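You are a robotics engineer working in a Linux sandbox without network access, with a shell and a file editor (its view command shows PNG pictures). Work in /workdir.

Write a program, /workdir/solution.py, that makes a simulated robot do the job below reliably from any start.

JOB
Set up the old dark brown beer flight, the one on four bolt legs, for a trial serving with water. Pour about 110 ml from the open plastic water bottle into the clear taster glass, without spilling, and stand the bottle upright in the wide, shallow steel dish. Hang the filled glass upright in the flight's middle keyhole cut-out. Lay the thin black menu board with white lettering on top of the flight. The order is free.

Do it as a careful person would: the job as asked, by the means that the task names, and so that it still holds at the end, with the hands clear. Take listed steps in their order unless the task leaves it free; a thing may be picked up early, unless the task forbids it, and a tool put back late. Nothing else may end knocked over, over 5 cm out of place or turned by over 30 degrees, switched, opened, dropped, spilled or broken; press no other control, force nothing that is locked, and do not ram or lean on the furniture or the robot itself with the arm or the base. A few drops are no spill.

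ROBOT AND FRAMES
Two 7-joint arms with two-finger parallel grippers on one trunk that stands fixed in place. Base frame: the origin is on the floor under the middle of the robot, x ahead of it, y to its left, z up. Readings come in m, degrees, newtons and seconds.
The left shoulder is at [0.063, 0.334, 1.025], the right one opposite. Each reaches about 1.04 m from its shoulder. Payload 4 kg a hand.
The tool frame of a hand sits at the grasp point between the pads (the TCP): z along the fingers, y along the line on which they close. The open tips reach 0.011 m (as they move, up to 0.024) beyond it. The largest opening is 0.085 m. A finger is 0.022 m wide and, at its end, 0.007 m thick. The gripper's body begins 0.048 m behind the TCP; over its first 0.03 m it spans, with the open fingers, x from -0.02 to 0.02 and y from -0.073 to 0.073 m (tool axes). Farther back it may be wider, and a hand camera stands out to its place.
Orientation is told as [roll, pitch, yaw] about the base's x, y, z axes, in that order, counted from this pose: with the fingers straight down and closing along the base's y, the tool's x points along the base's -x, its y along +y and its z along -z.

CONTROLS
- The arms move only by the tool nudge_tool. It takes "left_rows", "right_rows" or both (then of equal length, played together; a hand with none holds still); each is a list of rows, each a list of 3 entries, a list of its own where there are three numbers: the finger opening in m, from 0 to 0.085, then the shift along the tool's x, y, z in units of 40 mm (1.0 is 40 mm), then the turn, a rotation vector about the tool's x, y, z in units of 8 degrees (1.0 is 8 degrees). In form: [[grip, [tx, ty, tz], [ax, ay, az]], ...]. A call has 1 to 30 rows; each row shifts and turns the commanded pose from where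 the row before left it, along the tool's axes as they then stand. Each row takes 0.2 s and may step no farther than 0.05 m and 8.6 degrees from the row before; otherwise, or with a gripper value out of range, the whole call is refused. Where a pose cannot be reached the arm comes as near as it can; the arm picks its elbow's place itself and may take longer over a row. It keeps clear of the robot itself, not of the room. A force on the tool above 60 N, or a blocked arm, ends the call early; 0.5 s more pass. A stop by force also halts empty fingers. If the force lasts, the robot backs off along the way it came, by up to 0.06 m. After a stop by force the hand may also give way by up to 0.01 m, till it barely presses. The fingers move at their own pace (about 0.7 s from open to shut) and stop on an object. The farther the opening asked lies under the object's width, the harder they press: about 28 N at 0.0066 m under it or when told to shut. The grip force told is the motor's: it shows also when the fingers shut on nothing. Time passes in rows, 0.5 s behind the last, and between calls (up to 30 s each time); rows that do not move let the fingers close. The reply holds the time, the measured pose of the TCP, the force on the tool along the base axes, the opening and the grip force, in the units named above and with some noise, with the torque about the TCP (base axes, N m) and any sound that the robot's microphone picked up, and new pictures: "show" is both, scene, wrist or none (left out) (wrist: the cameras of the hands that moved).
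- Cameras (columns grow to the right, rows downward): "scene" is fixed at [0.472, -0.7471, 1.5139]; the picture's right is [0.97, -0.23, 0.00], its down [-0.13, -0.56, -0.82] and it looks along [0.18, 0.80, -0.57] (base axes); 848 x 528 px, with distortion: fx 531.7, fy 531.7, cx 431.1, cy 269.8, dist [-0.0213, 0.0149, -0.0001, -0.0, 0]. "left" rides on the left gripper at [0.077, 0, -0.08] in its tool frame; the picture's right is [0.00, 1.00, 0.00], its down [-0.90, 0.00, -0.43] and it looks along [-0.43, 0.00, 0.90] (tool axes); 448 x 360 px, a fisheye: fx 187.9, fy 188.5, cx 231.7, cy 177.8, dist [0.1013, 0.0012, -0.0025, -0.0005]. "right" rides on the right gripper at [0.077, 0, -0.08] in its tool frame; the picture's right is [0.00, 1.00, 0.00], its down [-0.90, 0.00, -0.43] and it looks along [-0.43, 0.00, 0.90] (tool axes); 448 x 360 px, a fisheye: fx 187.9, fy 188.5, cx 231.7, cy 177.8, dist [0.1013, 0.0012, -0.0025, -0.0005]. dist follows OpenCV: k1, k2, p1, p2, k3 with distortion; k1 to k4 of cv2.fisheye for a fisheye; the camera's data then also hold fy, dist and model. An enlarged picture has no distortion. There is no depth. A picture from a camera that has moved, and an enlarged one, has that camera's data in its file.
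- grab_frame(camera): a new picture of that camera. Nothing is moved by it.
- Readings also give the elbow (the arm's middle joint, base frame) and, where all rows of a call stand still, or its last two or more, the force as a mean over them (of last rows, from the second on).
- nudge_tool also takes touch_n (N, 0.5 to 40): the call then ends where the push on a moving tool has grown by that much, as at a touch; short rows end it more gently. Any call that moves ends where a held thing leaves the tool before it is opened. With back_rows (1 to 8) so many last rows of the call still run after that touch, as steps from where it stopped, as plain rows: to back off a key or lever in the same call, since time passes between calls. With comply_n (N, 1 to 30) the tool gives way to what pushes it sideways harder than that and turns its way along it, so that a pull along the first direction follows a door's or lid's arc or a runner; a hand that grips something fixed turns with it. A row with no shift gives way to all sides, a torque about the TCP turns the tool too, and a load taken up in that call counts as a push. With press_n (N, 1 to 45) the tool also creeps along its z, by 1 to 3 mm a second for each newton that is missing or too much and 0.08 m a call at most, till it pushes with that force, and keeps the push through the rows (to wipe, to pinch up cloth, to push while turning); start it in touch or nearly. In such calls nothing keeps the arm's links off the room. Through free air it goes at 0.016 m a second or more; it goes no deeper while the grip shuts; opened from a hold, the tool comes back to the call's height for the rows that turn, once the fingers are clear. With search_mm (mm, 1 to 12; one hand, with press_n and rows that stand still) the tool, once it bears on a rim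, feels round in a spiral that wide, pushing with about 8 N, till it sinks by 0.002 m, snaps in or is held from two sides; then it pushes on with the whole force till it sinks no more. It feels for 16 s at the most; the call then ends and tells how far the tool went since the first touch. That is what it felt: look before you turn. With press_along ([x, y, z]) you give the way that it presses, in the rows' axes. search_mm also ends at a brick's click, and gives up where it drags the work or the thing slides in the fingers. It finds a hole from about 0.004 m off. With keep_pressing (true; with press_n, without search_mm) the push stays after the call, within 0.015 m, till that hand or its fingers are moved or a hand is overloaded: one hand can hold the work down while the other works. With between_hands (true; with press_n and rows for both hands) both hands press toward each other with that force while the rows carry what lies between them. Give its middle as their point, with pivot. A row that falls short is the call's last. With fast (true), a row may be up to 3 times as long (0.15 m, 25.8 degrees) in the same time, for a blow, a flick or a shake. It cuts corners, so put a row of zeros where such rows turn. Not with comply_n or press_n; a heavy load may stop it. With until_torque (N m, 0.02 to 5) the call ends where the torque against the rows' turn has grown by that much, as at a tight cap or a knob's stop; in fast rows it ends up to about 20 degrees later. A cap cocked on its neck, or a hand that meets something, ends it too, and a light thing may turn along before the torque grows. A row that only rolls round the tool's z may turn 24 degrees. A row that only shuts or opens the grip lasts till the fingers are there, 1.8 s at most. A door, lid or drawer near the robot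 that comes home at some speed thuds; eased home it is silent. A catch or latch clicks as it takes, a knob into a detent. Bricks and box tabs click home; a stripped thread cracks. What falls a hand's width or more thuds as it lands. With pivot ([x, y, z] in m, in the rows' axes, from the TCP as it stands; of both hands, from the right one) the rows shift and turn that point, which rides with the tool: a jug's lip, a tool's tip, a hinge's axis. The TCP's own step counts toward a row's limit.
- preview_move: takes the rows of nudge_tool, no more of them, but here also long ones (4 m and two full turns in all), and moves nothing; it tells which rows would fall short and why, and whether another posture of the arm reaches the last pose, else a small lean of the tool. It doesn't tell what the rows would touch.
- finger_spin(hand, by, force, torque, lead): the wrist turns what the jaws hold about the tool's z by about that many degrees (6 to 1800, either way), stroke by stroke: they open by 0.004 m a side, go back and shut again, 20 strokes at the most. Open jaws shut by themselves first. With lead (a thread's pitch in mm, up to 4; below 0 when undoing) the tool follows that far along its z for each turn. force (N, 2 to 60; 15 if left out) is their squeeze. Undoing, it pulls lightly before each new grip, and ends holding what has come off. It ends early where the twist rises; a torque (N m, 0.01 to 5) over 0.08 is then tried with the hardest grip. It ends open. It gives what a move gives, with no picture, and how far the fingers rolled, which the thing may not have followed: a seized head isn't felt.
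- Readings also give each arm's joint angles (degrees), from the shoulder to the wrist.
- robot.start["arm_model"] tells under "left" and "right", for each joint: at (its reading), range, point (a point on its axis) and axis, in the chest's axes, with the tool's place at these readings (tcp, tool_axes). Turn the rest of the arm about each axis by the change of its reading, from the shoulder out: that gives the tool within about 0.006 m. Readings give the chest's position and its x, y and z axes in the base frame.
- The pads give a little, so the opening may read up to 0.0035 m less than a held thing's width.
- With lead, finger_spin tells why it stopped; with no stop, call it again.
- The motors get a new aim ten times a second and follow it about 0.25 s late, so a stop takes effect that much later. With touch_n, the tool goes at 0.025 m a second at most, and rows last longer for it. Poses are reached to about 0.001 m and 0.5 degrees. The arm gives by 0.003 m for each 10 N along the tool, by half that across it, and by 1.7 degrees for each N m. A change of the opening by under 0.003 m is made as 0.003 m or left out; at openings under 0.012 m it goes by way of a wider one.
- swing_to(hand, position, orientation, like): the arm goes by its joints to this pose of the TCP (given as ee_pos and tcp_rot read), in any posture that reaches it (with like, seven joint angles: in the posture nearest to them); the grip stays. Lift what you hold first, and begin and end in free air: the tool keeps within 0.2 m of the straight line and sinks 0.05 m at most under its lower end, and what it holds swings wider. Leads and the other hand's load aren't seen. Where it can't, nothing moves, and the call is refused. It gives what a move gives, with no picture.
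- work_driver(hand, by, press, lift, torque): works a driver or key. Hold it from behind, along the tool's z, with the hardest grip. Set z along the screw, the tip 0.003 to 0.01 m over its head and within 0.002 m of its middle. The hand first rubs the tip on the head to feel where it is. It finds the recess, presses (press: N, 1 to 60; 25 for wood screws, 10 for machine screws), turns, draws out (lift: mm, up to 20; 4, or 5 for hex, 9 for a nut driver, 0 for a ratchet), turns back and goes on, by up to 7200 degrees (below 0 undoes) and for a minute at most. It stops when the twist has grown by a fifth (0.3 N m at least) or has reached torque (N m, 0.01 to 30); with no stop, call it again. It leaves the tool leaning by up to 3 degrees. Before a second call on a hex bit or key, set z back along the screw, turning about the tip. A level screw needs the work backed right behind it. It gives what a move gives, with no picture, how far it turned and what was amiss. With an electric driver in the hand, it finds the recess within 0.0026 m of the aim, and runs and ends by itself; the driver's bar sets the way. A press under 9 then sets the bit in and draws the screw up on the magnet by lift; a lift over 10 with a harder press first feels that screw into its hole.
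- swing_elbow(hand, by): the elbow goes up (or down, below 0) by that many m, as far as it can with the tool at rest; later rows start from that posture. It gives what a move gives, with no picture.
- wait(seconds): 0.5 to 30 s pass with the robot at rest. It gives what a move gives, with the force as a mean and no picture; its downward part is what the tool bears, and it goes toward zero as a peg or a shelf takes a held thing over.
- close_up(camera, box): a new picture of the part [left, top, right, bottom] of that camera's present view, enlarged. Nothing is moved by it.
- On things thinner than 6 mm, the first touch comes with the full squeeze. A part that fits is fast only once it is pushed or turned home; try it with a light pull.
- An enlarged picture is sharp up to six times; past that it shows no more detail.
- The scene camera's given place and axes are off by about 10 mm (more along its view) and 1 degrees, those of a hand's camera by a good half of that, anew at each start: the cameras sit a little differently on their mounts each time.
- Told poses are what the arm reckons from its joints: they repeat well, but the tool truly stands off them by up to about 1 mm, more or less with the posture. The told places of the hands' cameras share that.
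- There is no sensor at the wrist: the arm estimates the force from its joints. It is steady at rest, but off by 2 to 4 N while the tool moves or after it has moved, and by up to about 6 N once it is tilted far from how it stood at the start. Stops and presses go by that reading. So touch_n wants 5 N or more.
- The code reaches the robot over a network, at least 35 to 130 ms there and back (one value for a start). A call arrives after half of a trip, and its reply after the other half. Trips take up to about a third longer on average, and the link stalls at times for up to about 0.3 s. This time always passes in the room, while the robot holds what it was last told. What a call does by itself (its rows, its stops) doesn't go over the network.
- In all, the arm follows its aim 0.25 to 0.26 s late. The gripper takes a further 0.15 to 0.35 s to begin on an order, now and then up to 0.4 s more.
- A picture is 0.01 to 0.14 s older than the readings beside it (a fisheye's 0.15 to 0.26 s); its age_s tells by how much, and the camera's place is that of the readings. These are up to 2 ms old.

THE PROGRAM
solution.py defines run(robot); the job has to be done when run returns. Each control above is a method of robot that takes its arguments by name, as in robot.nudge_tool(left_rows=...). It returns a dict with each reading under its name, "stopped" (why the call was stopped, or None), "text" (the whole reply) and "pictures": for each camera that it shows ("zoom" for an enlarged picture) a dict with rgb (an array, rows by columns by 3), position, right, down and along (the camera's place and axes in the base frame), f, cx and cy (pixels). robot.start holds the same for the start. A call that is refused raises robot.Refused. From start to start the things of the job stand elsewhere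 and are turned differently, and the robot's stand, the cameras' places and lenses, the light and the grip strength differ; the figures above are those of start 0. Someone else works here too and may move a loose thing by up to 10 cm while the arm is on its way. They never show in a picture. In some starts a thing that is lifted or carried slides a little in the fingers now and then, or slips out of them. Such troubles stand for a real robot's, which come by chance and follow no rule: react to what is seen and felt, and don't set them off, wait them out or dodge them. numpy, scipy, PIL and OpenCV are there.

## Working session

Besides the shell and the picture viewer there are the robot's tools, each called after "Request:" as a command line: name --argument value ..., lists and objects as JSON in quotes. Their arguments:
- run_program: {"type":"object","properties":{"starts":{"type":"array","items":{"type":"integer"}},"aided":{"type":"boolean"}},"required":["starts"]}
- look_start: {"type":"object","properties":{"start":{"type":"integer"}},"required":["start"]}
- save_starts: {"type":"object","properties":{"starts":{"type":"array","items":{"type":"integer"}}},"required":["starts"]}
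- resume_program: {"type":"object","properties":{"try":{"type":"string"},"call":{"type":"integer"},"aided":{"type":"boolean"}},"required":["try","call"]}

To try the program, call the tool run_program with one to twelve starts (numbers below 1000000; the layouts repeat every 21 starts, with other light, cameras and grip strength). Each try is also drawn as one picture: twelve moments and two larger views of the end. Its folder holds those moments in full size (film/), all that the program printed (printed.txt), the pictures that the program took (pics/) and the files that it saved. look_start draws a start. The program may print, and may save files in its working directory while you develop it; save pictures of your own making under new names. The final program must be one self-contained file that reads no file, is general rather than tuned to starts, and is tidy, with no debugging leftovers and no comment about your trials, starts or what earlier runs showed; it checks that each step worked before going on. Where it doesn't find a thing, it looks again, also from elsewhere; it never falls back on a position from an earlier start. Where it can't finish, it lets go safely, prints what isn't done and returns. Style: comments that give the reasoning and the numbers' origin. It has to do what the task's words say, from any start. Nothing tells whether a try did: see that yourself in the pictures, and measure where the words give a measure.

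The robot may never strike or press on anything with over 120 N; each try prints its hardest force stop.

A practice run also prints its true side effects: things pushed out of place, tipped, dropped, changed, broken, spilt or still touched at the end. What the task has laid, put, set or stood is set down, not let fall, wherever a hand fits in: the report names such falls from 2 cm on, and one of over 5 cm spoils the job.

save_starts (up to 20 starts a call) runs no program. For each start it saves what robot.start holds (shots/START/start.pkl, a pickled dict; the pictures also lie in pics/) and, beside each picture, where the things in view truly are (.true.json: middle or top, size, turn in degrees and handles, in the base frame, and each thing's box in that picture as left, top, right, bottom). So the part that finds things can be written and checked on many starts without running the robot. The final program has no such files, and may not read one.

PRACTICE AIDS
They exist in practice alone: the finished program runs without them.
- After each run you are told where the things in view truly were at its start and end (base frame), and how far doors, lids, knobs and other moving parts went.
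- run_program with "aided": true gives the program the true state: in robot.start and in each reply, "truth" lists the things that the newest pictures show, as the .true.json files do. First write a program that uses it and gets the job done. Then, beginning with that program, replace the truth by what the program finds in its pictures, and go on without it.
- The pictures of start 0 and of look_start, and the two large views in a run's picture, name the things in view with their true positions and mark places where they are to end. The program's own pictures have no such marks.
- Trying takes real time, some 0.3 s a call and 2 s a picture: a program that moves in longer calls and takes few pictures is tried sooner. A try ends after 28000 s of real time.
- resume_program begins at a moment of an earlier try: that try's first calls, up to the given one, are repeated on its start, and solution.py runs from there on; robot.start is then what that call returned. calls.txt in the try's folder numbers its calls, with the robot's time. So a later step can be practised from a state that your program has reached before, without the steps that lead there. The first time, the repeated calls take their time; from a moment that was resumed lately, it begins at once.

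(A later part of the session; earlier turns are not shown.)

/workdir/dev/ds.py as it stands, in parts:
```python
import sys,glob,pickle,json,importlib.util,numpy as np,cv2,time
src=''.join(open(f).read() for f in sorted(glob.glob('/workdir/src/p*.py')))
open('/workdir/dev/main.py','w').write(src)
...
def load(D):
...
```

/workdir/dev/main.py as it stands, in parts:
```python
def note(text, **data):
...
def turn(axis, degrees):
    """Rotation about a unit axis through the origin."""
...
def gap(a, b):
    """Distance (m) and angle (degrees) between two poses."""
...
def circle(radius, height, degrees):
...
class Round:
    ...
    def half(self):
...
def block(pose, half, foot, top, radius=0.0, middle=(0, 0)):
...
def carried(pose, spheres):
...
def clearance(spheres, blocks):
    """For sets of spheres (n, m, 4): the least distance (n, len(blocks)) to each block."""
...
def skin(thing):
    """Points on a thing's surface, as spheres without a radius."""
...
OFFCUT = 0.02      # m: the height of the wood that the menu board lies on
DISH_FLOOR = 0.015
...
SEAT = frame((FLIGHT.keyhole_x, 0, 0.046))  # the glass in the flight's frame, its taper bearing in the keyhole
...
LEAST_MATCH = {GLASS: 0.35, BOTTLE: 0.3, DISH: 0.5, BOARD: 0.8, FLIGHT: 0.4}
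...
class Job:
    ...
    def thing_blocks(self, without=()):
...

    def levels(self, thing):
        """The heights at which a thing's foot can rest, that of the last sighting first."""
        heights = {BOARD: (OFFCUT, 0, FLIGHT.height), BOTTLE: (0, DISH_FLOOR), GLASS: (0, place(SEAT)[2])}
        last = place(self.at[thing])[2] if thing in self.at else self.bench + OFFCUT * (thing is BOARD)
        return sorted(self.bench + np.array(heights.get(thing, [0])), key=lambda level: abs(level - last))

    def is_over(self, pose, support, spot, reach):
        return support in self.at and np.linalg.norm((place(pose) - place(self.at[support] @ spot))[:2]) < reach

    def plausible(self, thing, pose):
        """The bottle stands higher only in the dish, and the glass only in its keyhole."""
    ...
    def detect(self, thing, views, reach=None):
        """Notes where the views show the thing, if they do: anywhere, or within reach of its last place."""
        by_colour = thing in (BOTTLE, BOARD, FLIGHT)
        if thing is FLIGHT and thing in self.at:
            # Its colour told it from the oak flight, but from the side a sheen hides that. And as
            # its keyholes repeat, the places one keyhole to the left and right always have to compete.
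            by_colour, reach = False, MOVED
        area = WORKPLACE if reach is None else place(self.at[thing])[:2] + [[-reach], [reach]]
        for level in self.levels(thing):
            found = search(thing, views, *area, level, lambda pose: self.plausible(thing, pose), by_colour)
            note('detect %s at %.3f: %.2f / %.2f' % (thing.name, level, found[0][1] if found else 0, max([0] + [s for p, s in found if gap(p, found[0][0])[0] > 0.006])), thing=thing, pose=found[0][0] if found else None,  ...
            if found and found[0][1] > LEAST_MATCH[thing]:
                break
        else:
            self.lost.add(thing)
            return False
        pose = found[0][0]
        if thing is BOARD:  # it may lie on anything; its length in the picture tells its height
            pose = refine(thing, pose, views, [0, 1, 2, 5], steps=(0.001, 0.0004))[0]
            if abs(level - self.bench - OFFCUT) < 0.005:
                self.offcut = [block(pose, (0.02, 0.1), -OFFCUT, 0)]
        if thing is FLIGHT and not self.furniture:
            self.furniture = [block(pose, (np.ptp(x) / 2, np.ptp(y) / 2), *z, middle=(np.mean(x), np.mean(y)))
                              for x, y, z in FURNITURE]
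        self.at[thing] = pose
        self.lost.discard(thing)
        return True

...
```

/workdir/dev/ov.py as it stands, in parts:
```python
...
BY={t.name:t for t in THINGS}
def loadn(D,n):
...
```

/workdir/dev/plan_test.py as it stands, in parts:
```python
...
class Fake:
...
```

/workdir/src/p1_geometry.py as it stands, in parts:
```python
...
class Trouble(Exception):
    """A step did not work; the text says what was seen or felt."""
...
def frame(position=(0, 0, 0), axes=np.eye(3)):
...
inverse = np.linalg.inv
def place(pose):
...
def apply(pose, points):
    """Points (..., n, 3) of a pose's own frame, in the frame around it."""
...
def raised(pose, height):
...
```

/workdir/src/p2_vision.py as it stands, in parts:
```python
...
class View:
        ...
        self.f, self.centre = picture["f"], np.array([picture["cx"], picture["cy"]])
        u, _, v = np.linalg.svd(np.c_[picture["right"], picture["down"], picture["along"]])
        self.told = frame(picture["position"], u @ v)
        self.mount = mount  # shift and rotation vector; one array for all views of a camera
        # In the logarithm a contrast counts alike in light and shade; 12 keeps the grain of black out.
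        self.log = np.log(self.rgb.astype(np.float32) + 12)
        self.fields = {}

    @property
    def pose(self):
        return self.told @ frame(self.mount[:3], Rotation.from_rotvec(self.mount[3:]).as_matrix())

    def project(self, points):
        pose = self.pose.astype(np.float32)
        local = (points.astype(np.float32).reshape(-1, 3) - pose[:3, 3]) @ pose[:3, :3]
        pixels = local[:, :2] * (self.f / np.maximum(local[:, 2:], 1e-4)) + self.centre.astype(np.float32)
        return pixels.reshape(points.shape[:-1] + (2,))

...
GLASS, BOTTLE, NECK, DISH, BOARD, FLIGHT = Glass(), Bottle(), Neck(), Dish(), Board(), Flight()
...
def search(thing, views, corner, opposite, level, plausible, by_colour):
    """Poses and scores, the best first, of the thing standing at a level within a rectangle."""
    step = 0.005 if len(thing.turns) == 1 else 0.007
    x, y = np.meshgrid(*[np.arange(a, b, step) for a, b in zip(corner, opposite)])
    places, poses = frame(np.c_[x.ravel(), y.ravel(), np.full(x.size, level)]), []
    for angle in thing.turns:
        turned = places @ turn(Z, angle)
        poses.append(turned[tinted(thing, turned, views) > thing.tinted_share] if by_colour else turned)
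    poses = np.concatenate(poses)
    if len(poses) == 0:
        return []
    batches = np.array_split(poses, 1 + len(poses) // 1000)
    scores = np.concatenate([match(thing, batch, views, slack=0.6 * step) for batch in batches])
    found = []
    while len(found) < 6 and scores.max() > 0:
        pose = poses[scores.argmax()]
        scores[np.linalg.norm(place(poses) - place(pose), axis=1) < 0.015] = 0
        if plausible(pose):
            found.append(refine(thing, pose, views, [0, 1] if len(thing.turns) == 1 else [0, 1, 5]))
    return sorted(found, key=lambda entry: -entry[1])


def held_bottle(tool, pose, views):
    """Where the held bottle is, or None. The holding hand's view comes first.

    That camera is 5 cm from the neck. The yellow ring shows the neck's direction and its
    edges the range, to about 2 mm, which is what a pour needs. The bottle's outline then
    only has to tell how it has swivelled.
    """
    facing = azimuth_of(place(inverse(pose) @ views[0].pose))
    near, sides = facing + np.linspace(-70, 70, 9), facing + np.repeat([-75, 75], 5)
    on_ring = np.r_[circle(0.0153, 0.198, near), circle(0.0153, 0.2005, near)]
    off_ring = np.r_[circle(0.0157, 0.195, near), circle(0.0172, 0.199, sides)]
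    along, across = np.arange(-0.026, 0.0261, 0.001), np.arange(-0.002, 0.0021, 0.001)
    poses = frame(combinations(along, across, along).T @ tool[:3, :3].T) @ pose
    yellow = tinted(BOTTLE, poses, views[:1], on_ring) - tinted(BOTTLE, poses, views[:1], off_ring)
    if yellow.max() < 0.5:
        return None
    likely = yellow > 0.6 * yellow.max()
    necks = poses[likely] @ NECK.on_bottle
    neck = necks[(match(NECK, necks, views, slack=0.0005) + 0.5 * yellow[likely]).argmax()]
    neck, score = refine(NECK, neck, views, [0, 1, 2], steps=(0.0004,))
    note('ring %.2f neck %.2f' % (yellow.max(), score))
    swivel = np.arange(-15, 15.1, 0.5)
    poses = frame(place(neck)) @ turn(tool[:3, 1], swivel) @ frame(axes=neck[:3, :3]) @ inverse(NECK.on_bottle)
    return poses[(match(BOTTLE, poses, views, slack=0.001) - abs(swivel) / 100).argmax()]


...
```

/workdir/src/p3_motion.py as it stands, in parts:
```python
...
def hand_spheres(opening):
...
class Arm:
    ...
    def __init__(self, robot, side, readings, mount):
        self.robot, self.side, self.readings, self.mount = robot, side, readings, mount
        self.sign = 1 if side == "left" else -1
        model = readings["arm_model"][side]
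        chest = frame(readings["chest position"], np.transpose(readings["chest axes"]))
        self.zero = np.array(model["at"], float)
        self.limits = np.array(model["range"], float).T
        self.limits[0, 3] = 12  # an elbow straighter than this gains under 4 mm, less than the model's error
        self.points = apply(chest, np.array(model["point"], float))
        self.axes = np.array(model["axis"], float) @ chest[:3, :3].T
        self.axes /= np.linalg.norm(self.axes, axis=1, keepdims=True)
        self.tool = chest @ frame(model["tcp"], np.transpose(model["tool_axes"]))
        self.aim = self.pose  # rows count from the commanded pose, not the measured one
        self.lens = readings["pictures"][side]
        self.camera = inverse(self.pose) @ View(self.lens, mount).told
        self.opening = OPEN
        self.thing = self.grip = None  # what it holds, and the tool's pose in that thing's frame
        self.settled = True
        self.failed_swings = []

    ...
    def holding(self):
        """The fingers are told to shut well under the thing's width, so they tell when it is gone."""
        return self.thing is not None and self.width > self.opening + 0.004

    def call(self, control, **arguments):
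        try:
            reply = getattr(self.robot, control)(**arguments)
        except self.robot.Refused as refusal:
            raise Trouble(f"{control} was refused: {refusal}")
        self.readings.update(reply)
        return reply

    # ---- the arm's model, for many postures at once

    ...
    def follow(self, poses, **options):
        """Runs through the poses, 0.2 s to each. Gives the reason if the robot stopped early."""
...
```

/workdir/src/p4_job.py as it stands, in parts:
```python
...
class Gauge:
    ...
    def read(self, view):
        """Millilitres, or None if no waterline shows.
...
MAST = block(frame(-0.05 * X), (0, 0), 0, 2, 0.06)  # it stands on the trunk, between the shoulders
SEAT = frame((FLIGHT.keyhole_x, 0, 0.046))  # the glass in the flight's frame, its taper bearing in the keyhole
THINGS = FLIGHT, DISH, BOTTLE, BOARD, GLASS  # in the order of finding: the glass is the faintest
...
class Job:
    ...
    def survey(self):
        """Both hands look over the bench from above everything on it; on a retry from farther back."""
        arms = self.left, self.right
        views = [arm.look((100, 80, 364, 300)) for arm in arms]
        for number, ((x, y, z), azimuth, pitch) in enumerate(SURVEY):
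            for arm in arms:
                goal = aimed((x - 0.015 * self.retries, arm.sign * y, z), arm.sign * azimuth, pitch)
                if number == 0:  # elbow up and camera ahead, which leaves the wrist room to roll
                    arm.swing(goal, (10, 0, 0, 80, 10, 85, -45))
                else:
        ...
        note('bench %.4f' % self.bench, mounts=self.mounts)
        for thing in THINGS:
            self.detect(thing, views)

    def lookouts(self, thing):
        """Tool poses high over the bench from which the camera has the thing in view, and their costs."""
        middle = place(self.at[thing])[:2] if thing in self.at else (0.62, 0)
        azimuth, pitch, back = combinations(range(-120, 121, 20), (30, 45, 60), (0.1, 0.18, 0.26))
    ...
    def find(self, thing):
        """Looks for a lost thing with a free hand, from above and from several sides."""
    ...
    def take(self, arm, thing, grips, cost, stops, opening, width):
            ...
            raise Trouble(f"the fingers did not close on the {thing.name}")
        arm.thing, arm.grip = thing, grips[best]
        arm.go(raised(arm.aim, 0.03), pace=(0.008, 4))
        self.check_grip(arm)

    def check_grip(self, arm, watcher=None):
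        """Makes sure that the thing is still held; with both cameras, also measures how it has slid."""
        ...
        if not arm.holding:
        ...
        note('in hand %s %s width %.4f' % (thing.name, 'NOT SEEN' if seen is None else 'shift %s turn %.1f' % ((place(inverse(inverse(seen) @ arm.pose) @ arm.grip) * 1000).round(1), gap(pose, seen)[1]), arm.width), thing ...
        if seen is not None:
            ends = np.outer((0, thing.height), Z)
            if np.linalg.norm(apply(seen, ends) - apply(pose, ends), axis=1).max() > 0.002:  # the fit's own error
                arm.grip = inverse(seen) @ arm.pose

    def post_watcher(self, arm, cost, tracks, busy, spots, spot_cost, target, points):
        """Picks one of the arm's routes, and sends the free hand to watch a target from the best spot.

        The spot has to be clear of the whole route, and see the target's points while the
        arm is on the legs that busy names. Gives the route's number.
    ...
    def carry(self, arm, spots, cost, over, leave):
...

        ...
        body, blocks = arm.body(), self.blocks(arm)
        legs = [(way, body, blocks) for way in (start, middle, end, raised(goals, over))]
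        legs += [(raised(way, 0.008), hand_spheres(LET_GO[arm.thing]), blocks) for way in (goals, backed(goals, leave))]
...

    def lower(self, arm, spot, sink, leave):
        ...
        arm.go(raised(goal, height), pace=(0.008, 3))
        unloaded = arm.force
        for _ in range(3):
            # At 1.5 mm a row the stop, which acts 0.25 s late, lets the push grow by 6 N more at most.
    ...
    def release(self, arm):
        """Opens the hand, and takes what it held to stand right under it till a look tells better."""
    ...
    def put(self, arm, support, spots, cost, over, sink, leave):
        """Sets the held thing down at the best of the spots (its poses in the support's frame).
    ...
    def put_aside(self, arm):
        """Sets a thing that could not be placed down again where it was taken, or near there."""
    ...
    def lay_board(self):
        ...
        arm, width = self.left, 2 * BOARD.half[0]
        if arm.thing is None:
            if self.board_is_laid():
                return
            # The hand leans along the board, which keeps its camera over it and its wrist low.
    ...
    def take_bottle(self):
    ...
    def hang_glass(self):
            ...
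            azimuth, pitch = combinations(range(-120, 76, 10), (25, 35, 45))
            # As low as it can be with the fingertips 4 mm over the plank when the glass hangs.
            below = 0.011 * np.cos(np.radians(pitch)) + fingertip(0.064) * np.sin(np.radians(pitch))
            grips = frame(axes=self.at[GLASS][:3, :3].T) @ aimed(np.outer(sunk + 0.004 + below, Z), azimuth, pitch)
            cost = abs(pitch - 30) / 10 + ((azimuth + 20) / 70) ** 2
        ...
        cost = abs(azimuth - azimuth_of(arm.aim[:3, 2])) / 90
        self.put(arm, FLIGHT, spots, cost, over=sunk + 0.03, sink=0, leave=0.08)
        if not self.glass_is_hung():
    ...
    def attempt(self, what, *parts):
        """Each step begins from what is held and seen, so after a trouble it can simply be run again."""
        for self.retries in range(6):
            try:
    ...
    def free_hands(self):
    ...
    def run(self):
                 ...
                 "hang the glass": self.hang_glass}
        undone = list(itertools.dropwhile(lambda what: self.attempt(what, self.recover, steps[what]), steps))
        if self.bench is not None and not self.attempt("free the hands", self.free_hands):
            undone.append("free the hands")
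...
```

```bash
cd /workdir; cat > dev/ed.py <<'E'
def sub(p,a,b):
    s=open(p).read(); assert s.count(a)==1,(p,a,s.count(a)); open(p,'w').write(s.replace(a,b))
def between(p,a,b,new):
    s=open(p).read(); i=s.index(a); j=s.index(b,i); open(p,'w').write(s[:i]+new+s[j:])
G,V,M,J=['/workdir/src/'+n for n in('p1_geometry.py','p2_vision.py','p3_motion.py','p4_job.py')]
E
cd dev; python3 - <<'E'
from ed import *
between(J,"        unloaded = arm.force\n","        self.check_grip(arm)\n        self.release(arm)",'''        for _ in range(2):  # the force reading drifts by 4 N, so an early touch has to come twice
            # At 1.5 mm a row the stop, which acts 0.25 s late, lets the push grow by 6 N more at most.
            heights = np.linspace(height, -sink, 2 + int((height + sink) / 0.0015))[1:]
            arm.follow(raised(goal, heights), touch_n=7)
            height = place(arm.aim)[2] - place(goal)[2]
            note('down: aim %.4f real %.4f force %s' % (height, place(arm.pose)[2] - place(goal)[2], self.readings[arm.side + '_contact_force']))
            if height < 0.005:
                break
''')
between(M,"    @property\n    def force","    @property\n    def holding","")
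sub(J,"SEAT = frame((FLIGHT.keyhole_x, 0, 0.046))","SEAT = frame((FLIGHT.keyhole_x, 0, 0.049))")
sub(J,"self.put(arm, FLIGHT, spots, cost, over=sunk + 0.03, sink=0, leave=0.08)","self.put(arm, FLIGHT, spots, cost, over=sunk + 0.03, sink=0.002, leave=0.08)")
sub(J,'''            # As low as it can be with the fingertips 4 mm over the plank when the glass hangs.''','''            # As low as it can be with the fingertips 7 mm over the plank when the glass hangs.''')
sub(J,"np.outer(sunk + 0.004 + below, Z)","np.outer(sunk + 0.007 + below, Z)")
# a thing that has left the tool
sub(M,'''        """The fingers are told to shut well under the thing's width, so they tell when it is gone."""
        return self.thing is not None and self.width > self.opening + 0.004
''','''        """The fingers are told to shut well under the thing's width, so they tell when it is gone."""
        return self.thing is not None and not self.slipped and self.width > self.opening + 0.004
''')
sub(M,'''        self.readings.update(reply)
        return reply
''','''        self.readings.update(reply)
        self.slipped |= "left the tool" in str(reply.get("stopped"))
        return reply
''')
sub(M,"        self.settled = True\n        self.failed_swings","        self.slipped = False\n        self.settled = True\n        self.failed_swings")
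sub(J,"        arm.thing, arm.grip = thing, grips[best]\n","        arm.thing, arm.grip, arm.slipped = thing, grips[best], False\n")
between(J,"        if seen is not None:\n            ends","    def post_watcher",'''        if seen is not None:
            ends = np.outer((0, thing.height), Z)
            slide = np.linalg.norm(place(inverse(seen) @ arm.pose) - place(arm.grip))
            if np.linalg.norm(apply(seen, ends) - apply(pose, ends), axis=1).max() > 0.002:  # the fit's own error
                arm.grip = inverse(seen) @ arm.pose
            if slide > 0.008:  # the hand's way has to be planned anew
                raise Trouble(f"the {thing.name} has slid by {slide:.3f} m in the fingers")

''')
sub(V,"np.arange(-0.026, 0.0261, 0.001)","np.arange(-0.032, 0.0321, 0.001)")
sub(J,"legs = [(way, body, blocks) for way in (start, middle, end, raised(goals, over))]",
      "# The thing may begin inside the dish or a keyhole, so on the way up only the hand is checked.\n        legs = [(start, hand_spheres(arm.width), blocks)] + [(way, body, blocks) for way in (middle, end, raised(goals, over))]")
sub(J,'''        for thing in THINGS:
            if thing in self.lost:
                self.find(thing)
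''','''        for thing in THINGS:
            if thing in self.lost:
                self.find(thing)
        if self.retries % 3 == 0 and self.retries > 0:  # three troubles with one grip: try a fresh one
            self.free_hands()
''')
sub(J,"for self.retries in range(6):","for self.retries in range(9):")
sub(J,'''        if arm.thing is None:
            self.take_bottle()
        # The bottle tips''','''        if arm.thing is not None and place(arm.grip)[2] > 0.138:  # it has slid till the pads are on its shoulder
            self.put_aside(arm)
        if arm.thing is None:
            self.take_bottle()
        # The bottle tips''')
sub(J,'''        undone = list(itertools.dropwhile(lambda what: self.attempt(what, self.recover, steps[what]), steps))
''','''        undone = list(steps)
        while undone and self.attempt(undone[0], self.recover, steps[undone[0]]):
            undone.pop(0)
''')
E
python3 -c "import ds"; sed -n '/def check_grip/,/def post_watcher/p;/def carry/,/# ---- the menu board/p' ../src/p4_job.py
```

```text
    def check_grip(self, arm, watcher=None):
        """Makes sure that the thing is still held; with both cameras, also measures how it has slid."""
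        thing, pose = arm.thing, arm.pose @ inverse(arm.grip)
        if not arm.holding:
            raise Trouble(f"the {thing.name} has slipped out of the fingers")
        if watcher is None or thing is BOARD:  # the board has 5 mm of pad under it, so it holds or it drops
            return
        views = [hand.look(hand.box_around(thing, pose, 0.012)) for hand in (arm, watcher)]
        seen = (held_bottle if thing is BOTTLE else held_glass)(arm.pose, pose, views)
        note('in hand %s %s width %.4f' % (thing.name, 'NOT SEEN' if seen is None else 'shift %s turn %.1f' % ((place(inverse(inverse(seen) @ arm.pose) @ arm.grip) * 1000).round(1), gap(pose, seen)[1]), arm.width), thing=thing, pose=seen, views=views, tool=arm.pose, grip=arm.grip)
        if seen is not None:
            ends = np.outer((0, thing.height), Z)
            slide = np.linalg.norm(place(inverse(seen) @ arm.pose) - place(arm.grip))
            if np.linalg.norm(apply(seen, ends) - apply(pose, ends), axis=1).max() > 0.002:  # the fit's own error
                arm.grip = inverse(seen) @ arm.pose
            if slide > 0.008:  # the hand's way has to be planned anew
                raise Trouble(f"the {thing.name} has slid by {slide:.3f} m in the fingers")

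    def post_watcher(self, arm, cost, tracks, busy, spots, spot_cost, target, points):
    def carry(self, arm, spots, cost, over, leave):
        """Brings the held thing to a height over the best of the spots (poses of the thing).

        Gives that spot's number, and the tracks from there down and away again.
        """
        self.park(self.other(arm))
        spot, level, swerve = combinations(range(len(spots)), (0.07, 0.145, 0.25), (0, -0.12, 0.12))
        spot = spot.astype(int)
        goals, heights = spots[spot] @ arm.grip, place(spots[spot])[:, 2] - self.bench
        height = place(arm.aim @ inverse(arm.grip))[2] - self.bench
        start = raised(arm.aim, np.maximum(level - height, 0))
        end = raised(goals, np.maximum(level - heights, over))
        middle = blend(start, end, [0.5])[0]
        middle[:, :3, 3] += circle(swerve, 0, azimuth_of(place(end) - place(start)) + 90)
        body, blocks = arm.body(), self.blocks(arm)
        # The thing may begin inside the dish or a keyhole, so on the way up only the hand is checked.
        legs = [(start, hand_spheres(arm.width), blocks)] + [(way, body, blocks) for way in (middle, end, raised(goals, over))]
        legs += [(raised(way, 0.008), hand_spheres(LET_GO[arm.thing]), blocks) for way in (goals, backed(goals, leave))]
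        cost, tracks = arm.rate_route(legs, cost[spot] + 12 * level + 15 * abs(swerve))
        best = self.choose(cost, f"put the {arm.thing.name} down")
        note('put spot %d level %.2f swerve %.2f az %.0f lean %.0f' % (spot[best], level[best], swerve[best], azimuth_of(goals[best][:3, 2]), lean_of(spots[spot[best]])))
        arm.go(start[best], *([middle[best]] if swerve[best] else []), end[best], raised(goals[best], over))
        return spot[best], [(ways[:, [best]], postures[:, [best]]) for ways, postures in tracks[3:]]

    def lower(self, arm, spot, sink, leave):
        """Lowers the thing till it touches or has gone sink past the spot, opens, and backs away."""
        goal, height = spot @ arm.grip, 0.016
        arm.go(raised(goal, height), pace=(0.008, 3))
        for _ in range(2):  # the force reading drifts by 4 N, so an early touch has to come twice
            # At 1.5 mm a row the stop, which acts 0.25 s late, lets the push grow by 6 N more at most.
            heights = np.linspace(height, -sink, 2 + int((height + sink) / 0.0015))[1:]
            arm.follow(raised(goal, heights), touch_n=7)
            height = place(arm.aim)[2] - place(goal)[2]
            note('down: aim %.4f real %.4f force %s' % (height, place(arm.pose)[2] - place(goal)[2], self.readings[arm.side + '_contact_force']))
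            if height < 0.005:
                break
        self.check_grip(arm)
        self.release(arm)
        arm.go(backed(arm.aim, leave), pace=(0.015, 4))

    def release(self, arm):
        """Opens the hand, and takes what it held to stand right under it till a look tells better."""
        thing, pose = arm.thing, arm.pose @ inverse(arm.grip)
        x, y, z = place(pose)
        level = max([self.bench] + [level for level in self.levels(thing) if level < z + 0.01])
        self.at[thing] = frame((x, y, level)) @ turn(Z, azimuth_of(pose[:3, 0]))
        arm.thing = arm.grip = None
        arm.set_opening(LET_GO[thing])

    def put(self, arm, support, spots, cost, over, sink, leave):
        """Sets the held thing down at the best of the spots (its poses in the support's frame).

        The holding hand's camera is half blind, so the other hand looks at the support and
        the thing before it goes down.
        """
        thing, watcher = arm.thing, self.other(arm)
        best, tracks = self.carry(arm, self.at[support] @ spots, cost, over, leave)
        edge = circle(1, 0, np.arange(0, 360, 45)) * [*support.half, 0] + support.height * Z
        self.post_watcher(arm, np.zeros(1), tracks, slice(1), *self.lookouts(support), support, edge)
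        self.check_grip(arm, watcher)
        spot = self.at[support] @ spots[best]
        arm.go(*raised(spot @ arm.grip, [over, 0.016]), pace=(0.008, 3))
        self.check_grip(arm, watcher)
        self.lower(arm, spot, sink, leave)
        self.look_again(thing, arm)
        self.park(watcher)

    def put_aside(self, arm):
        """Sets a thing that could not be placed down again where it was taken, or near there."""
        x, y, twist = combinations((0, -0.08, -0.16), (0, 0.08, -0.08), (0, 30, -30))
        spots = frame(np.c_[x, y, 0 * x]) @ self.at[arm.thing] @ turn(Z, twist)
        spots[np.hypot(x, y) > 0, 2, 3] = self.bench
        cost = np.where(place(spots)[:, 0] > BENCH_FRONT + 0.06, 30 * np.hypot(x, y) + abs(twist) / 30, np.inf)
        best, _ = self.carry(arm, spots, cost, over=0.03, leave=0.06)
        self.lower(arm, spots[best], sink=0.005, leave=0.06)

    # ---- the menu board
```

```bash
cd /workdir/dev; python3 - <<'E'
from ed import *
between(J,"        for level in self.levels(thing):\n            found = search(","        if thing is BOARD:  # it may lie",'''        found = [entry for level in self.levels(thing)
                 for entry in search(thing, views, *area, level, lambda pose: self.plausible(thing, pose), by_colour)]
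        pose, score = max(found, key=lambda entry: entry[1], default=(None, 0))
        note('detect %s at %.3f: %.2f / %.2f' % (thing.name, place(pose)[2] if found else 0, score, max([0] + [s for p, s in found if gap(p, pose)[0] > 0.006])), thing=thing, pose=pose, views=views)
        if score < LEAST_MATCH[thing]:
            self.lost.add(thing)
            return False
''')
sub(J,"if abs(level - self.bench - OFFCUT) < 0.005:","if abs(place(pose)[2] - self.bench - OFFCUT) < 0.005:")
between(J,"    def levels(self, thing):","    def is_over",'''    def levels(self, thing):
        """The heights at which a thing's foot can rest."""
        higher = {BOARD: (OFFCUT, FLIGHT.height), BOTTLE: (DISH_FLOOR,), GLASS: (place(SEAT)[2],)}
        return self.bench + np.array([0, *higher.get(thing, ())])

''')
sub(J,"level = max([self.bench] + [level for level in self.levels(thing) if level < z + 0.01])","level = max((level for level in self.levels(thing) if level < z + 0.01), default=self.bench)")
sub(V,'''    """Poses and scores, the best first, of the thing standing at a level within a rectangle."""''','''    """The best poses, with their scores, of the thing standing at a level within a rectangle."""''')
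sub(V,"    return sorted(found, key=lambda entry: -entry[1])\n","    return found\n")
E
sed -n '/^def search/,/^def held_bottle/p' ../src/p2_vision.py
cat > t20.py <<'E'
# re-runs Job.detect on every recorded detection
from plan_test import *
from ov import loadn,BY
for D in sys.argv[1:]:
    job=Job(Fake(0)); out=[]; main.note=lambda t,**d: out.append(t); s=D+': '
    for f in sorted(glob.glob(f'../runs/{D}/n*.pkl')):
        d=pickle.load(open(f,'rb'))
        if not d['text'].startswith('detect') : continue
        d=loadn('../runs/'+D,int(f[-7:-4])); V=d['V'] or V; job.bench=d['bench']; job.at={BY[k]:v for k,v in d['at'].items()}
        t=time.time(); ok=job.detect(d['th'],V,0.025 if len(V)==1 else None)
        e=(place(job.at[d['th']])-place(d['pose']))*1000 if ok else None
        print(D,f[-7:-4],out[-1],'|',d['text'].split(' at ')[1],None if e is None else e.round(1),'%.1fs'%(time.time()-t))
E
python3 t20.py 018_start12 018_start8 | cut -c1-150
```

```text
def search(thing, views, corner, opposite, level, plausible, by_colour):
    """The best poses, with their scores, of the thing standing at a level within a rectangle."""
    step = 0.005 if len(thing.turns) == 1 else 0.007
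    x, y = np.meshgrid(*[np.arange(a, b, step) for a, b in zip(corner, opposite)])
    places, poses = frame(np.c_[x.ravel(), y.ravel(), np.full(x.size, level)]), []
    for angle in thing.turns:
        turned = places @ turn(Z, angle)
        poses.append(turned[tinted(thing, turned, views) > thing.tinted_share] if by_colour else turned)
    poses = np.concatenate(poses)
    if len(poses) == 0:
        return []
    batches = np.array_split(poses, 1 + len(poses) // 1000)
    scores = np.concatenate([match(thing, batch, views, slack=0.6 * step) for batch in batches])
    found = []
    while len(found) < 6 and scores.max() > 0:
        pose = poses[scores.argmax()]
        scores[np.linalg.norm(place(poses) - place(pose), axis=1) < 0.015] = 0
        if plausible(pose):
            found.append(refine(thing, pose, views, [0, 1] if len(thing.turns) == 1 else [0, 1, 5]))
    return found


def held_bottle(tool, pose, views):
018_start12 001 detect flight at 0.861: 0.82 / 0.51 | 0.861: 0.82 / 0.51 [0. 0. 0.] 14.1s
018_start12 002 detect dish at 0.861: 1.26 / 0.00 | 0.861: 1.26 / 0.00 [0. 0. 0.] 1.9s
018_start12 003 detect bottle at 0.861: 0.77 / 0.27 | 0.861: 0.77 / 0.27 [0. 0. 0.] 1.0s
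018_start12 004 detect menu board at 0.881: 1.78 / 1.54 | 0.881: 1.78 / 1.54 [ 0.4  0.4 -1.4] 37.7s
018_start12 005 detect glass at 0.861: 0.58 / 0.25 | 0.861: 0.58 / 0.25 [0. 0. 0.] 10.0s
018_start12 006 detect menu board at 0.881: 2.12 / 1.76 | 0.881: 2.12 / 1.76 [ 0.  0. -2.] 0.2s
018_start12 007 detect menu board at 0.881: 2.00 / 1.69 | 0.881: 2.00 / 1.69 [ 0.   1.  -1.6] 0.3s
018_start12 008 detect menu board at 0.881: 2.01 / 1.82 | 0.881: 2.01 / 1.48 [ 0.4 -1.2 -3. ] 8.7s
018_start12 009 detect menu board at 0.881: 2.15 / 1.68 | 0.881: 2.15 / 1.68 [-0.   0.4 -1.6] 0.2s
018_start12 010 detect menu board at 0.881: 2.06 / 1.66 | 0.881: 2.06 / 1.66 [-0.   0.6 -1.6] 0.3s
018_start12 011 detect flight at 0.861: 0.71 / 0.50 | 0.861: 0.71 / 0.50 [0. 0. 0.] 1.7s
018_start12 012 detect menu board at 0.970: 1.14 / 0.90 | 0.970: 1.14 / 0.90 [ 0.4  1.4 -1.8] 0.3s
018_start12 013 detect bottle at 0.861: 1.01 / 0.00 | 0.861: 1.01 / 0.00 [0. 0. 0.] 0.1s
018_start12 014 detect bottle at 0.861: 0.92 / 0.00 | 0.861: 0.92 / 0.00 [0. 0. 0.] 0.1s
018_start12 015 detect bottle at 0.861: 0.98 / 0.34 | 0.861: 0.98 / 0.34 [0. 0. 0.] 0.1s
018_start12 016 detect glass at 0.861: 0.64 / 0.00 | 0.861: 0.64 / 0.00 [0. 0. 0.] 0.1s
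018_start12 018 detect glass at 0.861: 0.65 / 0.00 | 0.861: 0.65 / 0.00 [0. 0. 0.] 0.2s
018_start12 020 detect glass at 0.861: 0.61 / 0.00 | 0.861: 0.61 / 0.00 [0. 0. 0.] 0.1s
018_start12 022 detect glass at 0.861: 0.58 / 0.00 | 0.861: 0.58 / 0.00 [0. 0. 0.] 0.1s
018_start12 054 detect dish at 0.861: 1.14 / 0.52 | 0.861: 1.14 / 0.52 [0. 0. 0.] 0.1s
018_start12 057 detect bottle at 0.876: 0.82 / 0.42 | 0.876: 0.82 / 0.42 [0. 0. 0.] 0.2s
018_start12 058 detect glass at 0.861: 0.73 / 0.19 | 0.861: 0.73 / 0.19 [0. 0. 0.] 0.1s
018_start12 059 detect glass at 0.861: 0.81 / 0.16 | 0.861: 0.81 / 0.16 [0. 0. 0.] 0.1s
018_start12 060 detect flight at 0.861: 0.86 / 0.57 | 0.861: 0.86 / 0.57 [0. 0. 0.] 1.6s
018_start8 001 detect flight at 0.859: 0.71 / 0.42 | 0.859: 0.71 / 0.42 [0. 0. 0.] 16.3s
018_start8 002 detect dish at 0.859: 1.11 / 0.00 | 0.859: 1.11 / 0.00 [0. 0. 0.] 2.6s
018_start8 003 detect bottle at 0.859: 0.62 / 0.10 | 0.859: 0.62 / 0.10 [0. 0. 0.] 1.2s
018_start8 004 detect menu board at 0.879: 1.52 / 1.30 | 0.879: 1.52 / 1.30 [0. 0. 0.] 35.0s
018_start8 005 detect glass at 0.859: 0.48 / 0.25 | 0.859: 0.48 / 0.25 [0. 0. 0.] 10.9s
018_start8 006 detect menu board at 0.879: 2.10 / 1.55 | 0.879: 2.10 / 1.55 [-0.  -0.4 -0.8] 0.2s
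018_start8 007 detect menu board at 0.879: 2.05 / 1.54 | 0.879: 2.05 / 1.54 [0. 0. 0.] 0.1s
018_start8 008 detect flight at 0.859: 0.73 / 0.51 | 0.859: 0.73 / 0.51 [0. 0. 0.] 1.1s
018_start8 009 detect menu board at 0.968: 1.23 / 0.96 | 0.968: 1.23 / 0.96 [-0.4  0.   0.4] 0.1s
018_start8 010 detect bottle at 0.859: 0.66 / 0.29 | 0.859: 0.66 / 0.29 [0. 0. 0.] 0.1s
018_start8 011 detect bottle at 0.859: 0.61 / 0.00 | 0.859: 0.61 / 0.00 [0. 0. 0.] 0.1s
018_start8 012 detect bottle at 0.859: 0.64 / 0.00 | 0.859: 0.64 / 0.00 [0. 0. 0.] 0.1s
018_start8 013 detect glass at 0.859: 0.73 / 0.00 | 0.859: 0.73 / 0.00 [0. 0. 0.] 0.1s
018_start8 015 detect glass at 0.859: 0.67 / 0.00 | 0.859: 0.67 / 0.00 [0. 0. 0.] 0.1s
018_start8 017 detect glass at 0.859: 0.73 / 0.00 | 0.859: 0.73 / 0.00 [0. 0. 0.] 0.1s
018_start8 019 detect glass at 0.859: 0.69 / 0.00 | 0.859: 0.69 / 0.00 [0. 0. 0.] 0.1s
018_start8 056 detect dish at 0.859: 0.92 / 0.43 | 0.859: 0.92 / 0.43 [0. 0. 0.] 0.1s
018_start8 059 detect bottle at 0.874: 0.78 / 0.00 | 0.874: 0.78 / 0.00 [0. 0. 0.] 0.1s
018_start8 060 detect glass at 0.859: 0.72 / 0.20 | 0.859: 0.72 / 0.20 [0. 0. 0.] 0.1s
018_start8 061 detect glass at 0.859: 0.64 / 0.15 | 0.859: 0.64 / 0.15 [0. 0. 0.] 0.1s
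018_start8 062 detect flight at 0.859: 0.69 / 0.44 | 0.859: 0.69 / 0.44 [0. 0. 0.] 1.7s
018_start8 065 detect glass at 0.908: 0.57 / 0.00 | 0.905: 0.50 / 0.00 [-1.8 -1.   3. ] 0.1s
```

```bash
cd /workdir/dev; python3 - <<'E'
from ed import *
between(J,"        if thing is BOARD:  # it may lie","        if thing is FLIGHT and not self.furniture",'''        if thing is BOARD and abs(place(pose)[2] - self.bench - OFFCUT) < 0.005:
            self.offcut = [block(pose, (0.02, 0.1), -OFFCUT, 0)]
''')
E
python3 -c "import ds"
cat > hooks.py <<'E'
# development only: emulates disturbances by spoiling what the program believes
import numpy as np, main
from main import *
def moved(job):
    rng=np.random.default_rng(int(abs(job.readings['right_joint angles'][0]*1000)))
    def shift(th):
        for _ in range(300):
            p=frame(circle(rng.uniform(.05,.1),0,rng.uniform(0,360)))@job.at[th]
            if th in(BOARD,FLIGHT): p=p@turn(Z,rng.uniform(-15,15))
            if th is FLIGHT:
                if place(p)[0]<place(job.at[th])[0]+.005 and abs(place(p)[1]-place(job.at[th])[1])<.09: break
                continue
            bl=np.array(job.thing_blocks(without=(th,))+job.furniture)
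            if clearance(carried(p,skin(th))[None],bl).min()>.02 and place(p)[0]-th.half[0]>.38: break
        main.note('HOOK believe %s at %s, really %s'%(th.name,place(p).round(3),place(job.at[th]).round(3))); job.at[th]=p
    done=set()
    def once(key,th):
        if key not in done: done.add(key); shift(th)
    ot,op,otb=job.take,job.put,job.take_bottle
    def take(arm,th,*a,**k): once(('t',th),th); return ot(arm,th,*a,**k)
    def put(arm,sup,*a,**k):
        if arm.thing is not BOARD: once(('p',sup),sup)
        return op(arm,sup,*a,**k)
    def tb(): otb(); once('pour',GLASS)
    job.take,job.put,job.take_bottle=take,put,tb
    job.run()
def aside(job):
    done=set(); op=job.put
    def put(arm,sup,*a,**k):
        th=arm.thing
        if th not in done:
            done.add(th); main.note('HOOK put aside '+th.name)
            if th is BOARD:
                job.at[BOARD]=frame((-.085,0,-OFFCUT))@job.at[BOARD]@turn(Z,10)
            job.free_hands(); job.lost.add(th); raise Trouble('hook')
        return op(arm,sup,*a,**k)
    job.put=put
    job.run()
E
cat > ../solution.py <<'E'
import sys; sys.path.insert(0,'/workdir/dev')
import wrap, hooks
def run(robot): wrap.run(robot, hooks.moved)
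E
```

```text
(no output)
```

Request:
run_program --starts '[1,11,13,15]' --aided true

```text
start 1: the program ran to its end; ended at 79 s after 27 calls; force stops 0; side effects: none; picture: runs/019_start1/film.png
truly, at the start (base frame, m): water bottle middle [0.832, -0.077, 0.966], turned -2.0 degrees; taster glass middle [0.492, 0.097, 0.913], turned -136.0 degrees; steel parts dish middle [0.552, -0.25, 0.881], turned -5.0 degrees; old beer flight second keyhole top [0.802, 0.15, 0.906], turned -90.0 degrees; menu board middle [0.6, 0.23, 0.881], turned -90.0 degrees; old beer flight middle [0.833, 0.15, 0.959], turned -90.0 degrees; cherry offcut middle [0.6, 0.23, 0.87], turned -90.0 degrees; lid middle [0.55, -0.38, 0.866], turned -90.0 degrees
truly, at the end (base frame, m): water bottle middle [0.832, -0.077, 0.966], turned -2.0 degrees; taster glass middle [0.492, 0.097, 0.913], turned -136.0 degrees; steel parts dish middle [0.552, -0.25, 0.881], turned -5.0 degrees; old beer flight second keyhole top [0.802, 0.15, 0.906], turned -90.0 degrees; menu board middle [0.6, 0.23, 0.881], turned -90.0 degrees; old beer flight middle [0.833, 0.15, 0.959], turned -90.0 degrees; cherry offcut middle [0.6, 0.23, 0.87], turned -90.0 degrees; lid middle [0.55, -0.38, 0.866], turned -90.0 degrees; work light button middle [0.71, 0.468, 1.153], slid to -0.0 (shut 0.0, open 0.002); small-headed carriage bolt middle [0.775, 0.017, 0.917], turned -90.0 degrees; grimy carriage bolt middle [0.777, 0.284, 0.917], turned -90.0 degrees
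truly, parts that move: work light button slides from 0 (shut) to 2 (open) mm: -0 at the start, -0 to -0 on the way, -0 at the end; second toolbox latch turns from 0 (shut) to 80 (open) degrees: -0 at the start, -0 to -0 on the way, -0 at the end; first toolbox latch turns from 0 (shut) to 80 (open) degrees: -0 at the start, -0 to -0 on the way, -0 at the end
Trouble while trying to lay the menu board on the flight: there is no clear way to take the menu board.
Trouble while trying to lay the menu board on the flight: there is no clear way to take the menu board.
Trouble while trying to lay the menu board on the flight: there is no clear way to take the menu board.
Trouble while trying to lay the menu board on the flight: there is no clear way to take the menu board.
Trouble while trying to lay the menu board on the flight: there is no clear way to take the menu board.
Trouble while trying to lay the menu board on the flight: there is no clear way to take the menu board.
Trouble while trying to lay the menu board on the flight: there is no clear way to take the menu board.
Trouble while trying to lay the menu board on the flight: there is no clear way to take the menu board.
Trouble while trying to lay the menu board on the flight: there is no clear way to take the menu board.
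Not done: lay the menu board on the flight; pour the water; stand the bottle in the dish; hang the glass.

start 11: the program ran to its end; ended at 442 s after 271 calls; force stops 0; side effects: none; picture: runs/019_start11/film.png
truly, at the start (base frame, m): water bottle middle [0.721, -0.059, 0.966], turned -42.0 degrees; taster glass middle [0.53, 0.064, 0.913], turned 153.0 degrees; steel parts dish middle [0.506, -0.134, 0.881], turned 176.0 degrees; old beer flight second keyhole top [0.752, 0.15, 0.906], turned -90.0 degrees; menu board middle [0.55, 0.23, 0.881], turned -90.0 degrees; old beer flight middle [0.783, 0.15, 0.959], turned -90.0 degrees; cherry offcut middle [0.55, 0.23, 0.87], turned -90.0 degrees; work light button middle [0.66, 0.468, 1.153], slid to -0.0 (shut 0.0, open 0.002); lid middle [0.5, -0.38, 0.866], turned -90.0 degrees; grimy carriage bolt middle [0.727, 0.284, 0.917], turned -90.0 degrees
truly, at the end (base frame, m): water bottle middle [0.505, -0.133, 0.98], turned 20.0 degrees; taster glass middle [0.751, 0.149, 0.963], turned 173.0 degrees; steel parts dish middle [0.506, -0.134, 0.881], turned 176.0 degrees; old beer flight second keyhole top [0.752, 0.15, 0.906], turned -90.0 degrees; menu board middle [0.819, 0.152, 0.97], turned -90.0 degrees; old beer flight middle [0.783, 0.15, 0.959], turned -90.0 degrees; small-headed carriage bolt middle [0.725, 0.017, 0.917], turned -90.0 degrees; grimy carriage bolt middle [0.727, 0.284, 0.917], turned -90.0 degrees; grimy carriage bolt middle [0.841, 0.025, 0.917], turned -90.0 degrees; grimy carriage bolt middle [0.843, 0.283, 0.917], turned -90.0 degrees; cherry offcut middle [0.55, 0.23, 0.87], turned -90.0 degrees; first toolbox latch middle [0.956, 0.212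, 0.958], turned to -0.0 degrees (shut 0.0, open 80.0); work light button middle [0.66, 0.468, 1.153], slid to -0.0 (shut 0.0, open 0.002); lid middle [0.5, -0.38, 0.866], turned -90.0 degrees; second toolbox latch middle [0.956, -0.022, 0.958], turned to -0.0 degrees (shut 0.0, open 80.0); toolbox handle middle [1.052, 0.095, 1.021], turned to -0.0 degrees (shut 0.0, open 90.0)
truly, parts that move: work light button slides from 0 (shut) to 2 (open) mm: -0 at the start, -0 to -0 on the way, -0 at the end; first toolbox latch turns from 0 (shut) to 80 (open) degrees: -0 at the start, -0 to -0 on the way, -0 at the end; second toolbox latch turns from 0 (shut) to 80 (open) degrees: -0 at the start, -0 to -0 on the way, -0 at the end; top tool drawer slides from 0 (shut) to 360 (open) mm: 0 at the start, 0 to 0 on the way, 0 at the end; middle tool drawer slides from 0 (shut) to 360 (open) mm: 0 at the start, 0 to 0 on the way, 0 at the end; toolbox handle turns from 0 (shut) to 90 (open) degrees: -0 at the start, -0 to -0 on the way, -0 at the end; toolbox lid turns from 0 (shut) to 100 (open) degrees: -0 at the start, -0 to -0 on the way, -0 at the end; top supply drawer slides from 0 (shut) to 360 (open) mm: 0 at the start, 0 to 0 on the way, 0 at the end
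Trouble while trying to lay the menu board on the flight: the menu board is 0.043 m from where it was.
Trouble while trying to lay the menu board on the flight: the menu board is 0.052 m from where it was.
Trouble while trying to pour the water: the bottle is 0.025 m from where it was.
Trouble while trying to pour the water: the bottle is 0.026 m from where it was.
Trouble while trying to pour the water: the bottle is 0.067 m from where it was.
Trouble while trying to pour the water: the glass is 0.021 m from where it was.
Trouble while trying to pour the water: the glass is 0.039 m from where it was.
Trouble while trying to stand the bottle in the dish: the dish is 0.073 m from where it was.
Trouble while trying to hang the glass: the glass is 0.054 m from where it was.
Trouble while trying to hang the glass: the flight is 0.067 m from where it was.
Done, with 111 ml in the glass.

start 13: the program ran to its end; ended at 435 s after 257 calls; force stops 0; side effects: none; picture: runs/019_start13/film.png
truly, at the start (base frame, m): water bottle middle [0.769, -0.117, 0.966], turned 104.0 degrees; taster glass middle [0.49, 0.013, 0.913], turned 24.0 degrees; steel parts dish middle [0.534, -0.153, 0.881], turned -100.0 degrees; old beer flight second keyhole top [0.752, 0.15, 0.906], turned -90.0 degrees; menu board middle [0.55, 0.23, 0.881], turned -90.0 degrees; old beer flight middle [0.783, 0.15, 0.959], turned -90.0 degrees; cherry offcut middle [0.55, 0.23, 0.87], turned -90.0 degrees; lid middle [0.5, -0.38, 0.866], turned -90.0 degrees; grimy carriage bolt middle [0.727, 0.284, 0.917], turned -90.0 degrees
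truly, at the end (base frame, m): water bottle middle [0.535, -0.151, 0.98], turned 100.0 degrees; taster glass middle [0.752, 0.149, 0.963], turned 14.0 degrees; steel parts dish middle [0.534, -0.153, 0.881], turned -100.0 degrees; old beer flight second keyhole top [0.752, 0.149, 0.906], turned -90.0 degrees; menu board middle [0.818, 0.15, 0.97], turned -90.0 degrees; old beer flight middle [0.783, 0.15, 0.959], turned -90.0 degrees; grimy carriage bolt middle [0.727, 0.284, 0.917], turned -90.0 degrees; cherry offcut middle [0.55, 0.23, 0.87], turned -90.0 degrees; small-headed carriage bolt middle [0.725, 0.017, 0.917], turned -90.0 degrees; grimy carriage bolt middle [0.843, 0.282, 0.917], turned -90.0 degrees; lid middle [0.5, -0.38, 0.866], turned -90.0 degrees; grimy carriage bolt middle [0.842, 0.025, 0.917], turned -90.0 degrees; first toolbox latch middle [0.956, 0.212, 0.958], turned to -0.0 degrees (shut 0.0, open 80.0); oak flight board middle [0.78, -0.35, 0.975], turned -90.0 degrees; second toolbox latch middle [0.956, -0.022, 0.958], turned to -0.0 degrees (shut 0.0, open 80.0)
truly, parts that move: first toolbox latch turns from 0 (shut) to 80 (open) degrees: -0 at the start, -0 to -0 on the way, -0 at the end; second toolbox latch turns from 0 (shut) to 80 (open) degrees: -0 at the start, -0 to -0 on the way, -0 at the end; toolbox handle turns from 0 (shut) to 90 (open) degrees: -0 at the start, -0 to -0 on the way, -0 at the end; top tool drawer slides from 0 (shut) to 360 (open) mm: 0 at the start, 0 to 0 on the way, 0 at the end; middle tool drawer slides from 0 (shut) to 360 (open) mm: 0 at the start, 0 to 0 on the way, 0 at the end; toolbox lid turns from 0 (shut) to 100 (open) degrees: -0 at the start, -0 to -0 on the way, -0 at the end; work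 light button slides from 0 (shut) to 2 (open) mm: -0 at the start, -0 to -0 on the way, -0 at the end
Trouble while trying to lay the menu board on the flight: the menu board is 0.049 m from where it was.
Trouble while trying to lay the menu board on the flight: the menu board is 0.026 m from where it was.
Trouble while trying to lay the menu board on the flight: the menu board is 0.027 m from where it was.
Trouble while trying to pour the water: the bottle is 0.053 m from where it was.
Trouble while trying to pour the water: the glass is 0.084 m from where it was.
Trouble while trying to stand the bottle in the dish: the dish is 0.101 m from where it was.
Trouble while trying to hang the glass: the glass is 0.061 m from where it was.
Trouble while trying to hang the glass: the flight is 0.097 m from where it was.
Done, with 110 ml in the glass.

start 15: the program ran to its end; ended at 599 s after 448 calls; force stops 0; side effects: spilled 205 ml or g; something was spilt; picture: runs/019_start15/film.png
truly, at the start (base frame, m): water bottle middle [0.682, -0.069, 0.966], turned 143.0 degrees; taster glass middle [0.634, 0.091, 0.913], turned 77.0 degrees; steel parts dish middle [0.453, -0.035, 0.881], turned 80.0 degrees; old beer flight second keyhole top [0.752, 0.2, 0.906], turned -90.0 degrees; menu board middle [0.55, 0.28, 0.881], turned -90.0 degrees; old beer flight middle [0.783, 0.2, 0.959], turned -90.0 degrees; cherry offcut middle [0.55, 0.28, 0.87], turned -90.0 degrees; lid middle [0.5, -0.33, 0.866], turned -90.0 degrees
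truly, at the end (base frame, m): water bottle middle [0.689, -0.065, 0.966], turned 113.0 degrees; taster glass middle [0.634, 0.091, 0.913], turned 77.0 degrees; steel parts dish middle [0.453, -0.035, 0.881], turned 80.0 degrees; old beer flight second keyhole top [0.752, 0.2, 0.906], turned -90.0 degrees; menu board middle [0.818, 0.199, 0.97], turned -90.0 degrees; old beer flight middle [0.783, 0.2, 0.959], turned -90.0 degrees; small-headed carriage bolt middle [0.725, 0.067, 0.917], turned -90.0 degrees; grimy carriage bolt middle [0.841, 0.075, 0.917], turned -90.0 degrees; oak flight board middle [0.78, -0.3, 0.975], turned -90.0 degrees; cherry offcut middle [0.55, 0.28, 0.87], turned -90.0 degrees; second toolbox latch middle [0.956, 0.028, 0.958], turned to -0.0 degrees (shut 0.0, open 80.0); assembly cradle middle [0.78, -0.3, 0.912], turned -90.0 degrees; grimy carriage bolt middle [0.727, 0.334, 0.917], turned -90.0 degrees; sandpaper strip middle [0.913, 0.058, 0.86], its own corners [[0.907, 0.119, 0.86], [0.88, 0.007, 0.86], [0.919, -0.002, 0.861], [0.946, 0.109, 0.86]], 100% lying open; lid middle [0.5, -0.33, 0.866], turned -90.0 degrees
truly, parts that move: second toolbox latch turns from 0 (shut) to 80 (open) degrees: -0 at the start, -0 to -0 on the way, -0 at the end; first toolbox latch turns from 0 (shut) to 80 (open) degrees: -0 at the start, -0 to -0 on the way, -0 at the end; top tool drawer slides from 0 (shut) to 360 (open) mm: 0 at the start, 0 to 0 on the way, 0 at the end; middle tool drawer slides from 0 (shut) to 360 (open) mm: 0 at the start, 0 to 0 on the way, 0 at the end; toolbox handle turns from 0 (shut) to 90 (open) degrees: -0 at the start, -0 to -0 on the way, -0 at the end; toolbox lid turns from 0 (shut) to 100 (open) degrees: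 -0 at the start, -0 to -0 on the way, -0 at the end; work light button slides from 0 (shut) to 2 (open) mm: -0 at the start, -0 to -0 on the way, -0 at the end
Trouble while trying to lay the menu board on the flight: the menu board is 0.059 m from where it was.
Trouble while trying to pour the water: the bottle is 0.088 m from where it was.
Trouble while trying to pour the water: the glass is no longer where it was.
Trouble while trying to pour the water: the glass is 0.031 m from where it was.
Trouble while trying to pour the water: the glass is 0.015 m from where it was.
Trouble while trying to pour the water: the bottle runs dry.
Trouble while trying to pour the water: the glass is 0.021 m from where it was.
Trouble while trying to pour the water: the glass is 0.012 m from where it was.
Trouble while trying to pour the water: the bottle runs dry.
Trouble while trying to pour the water: the bottle runs dry.
Not done: pour the water; stand the bottle in the dish; hang the glass.
```

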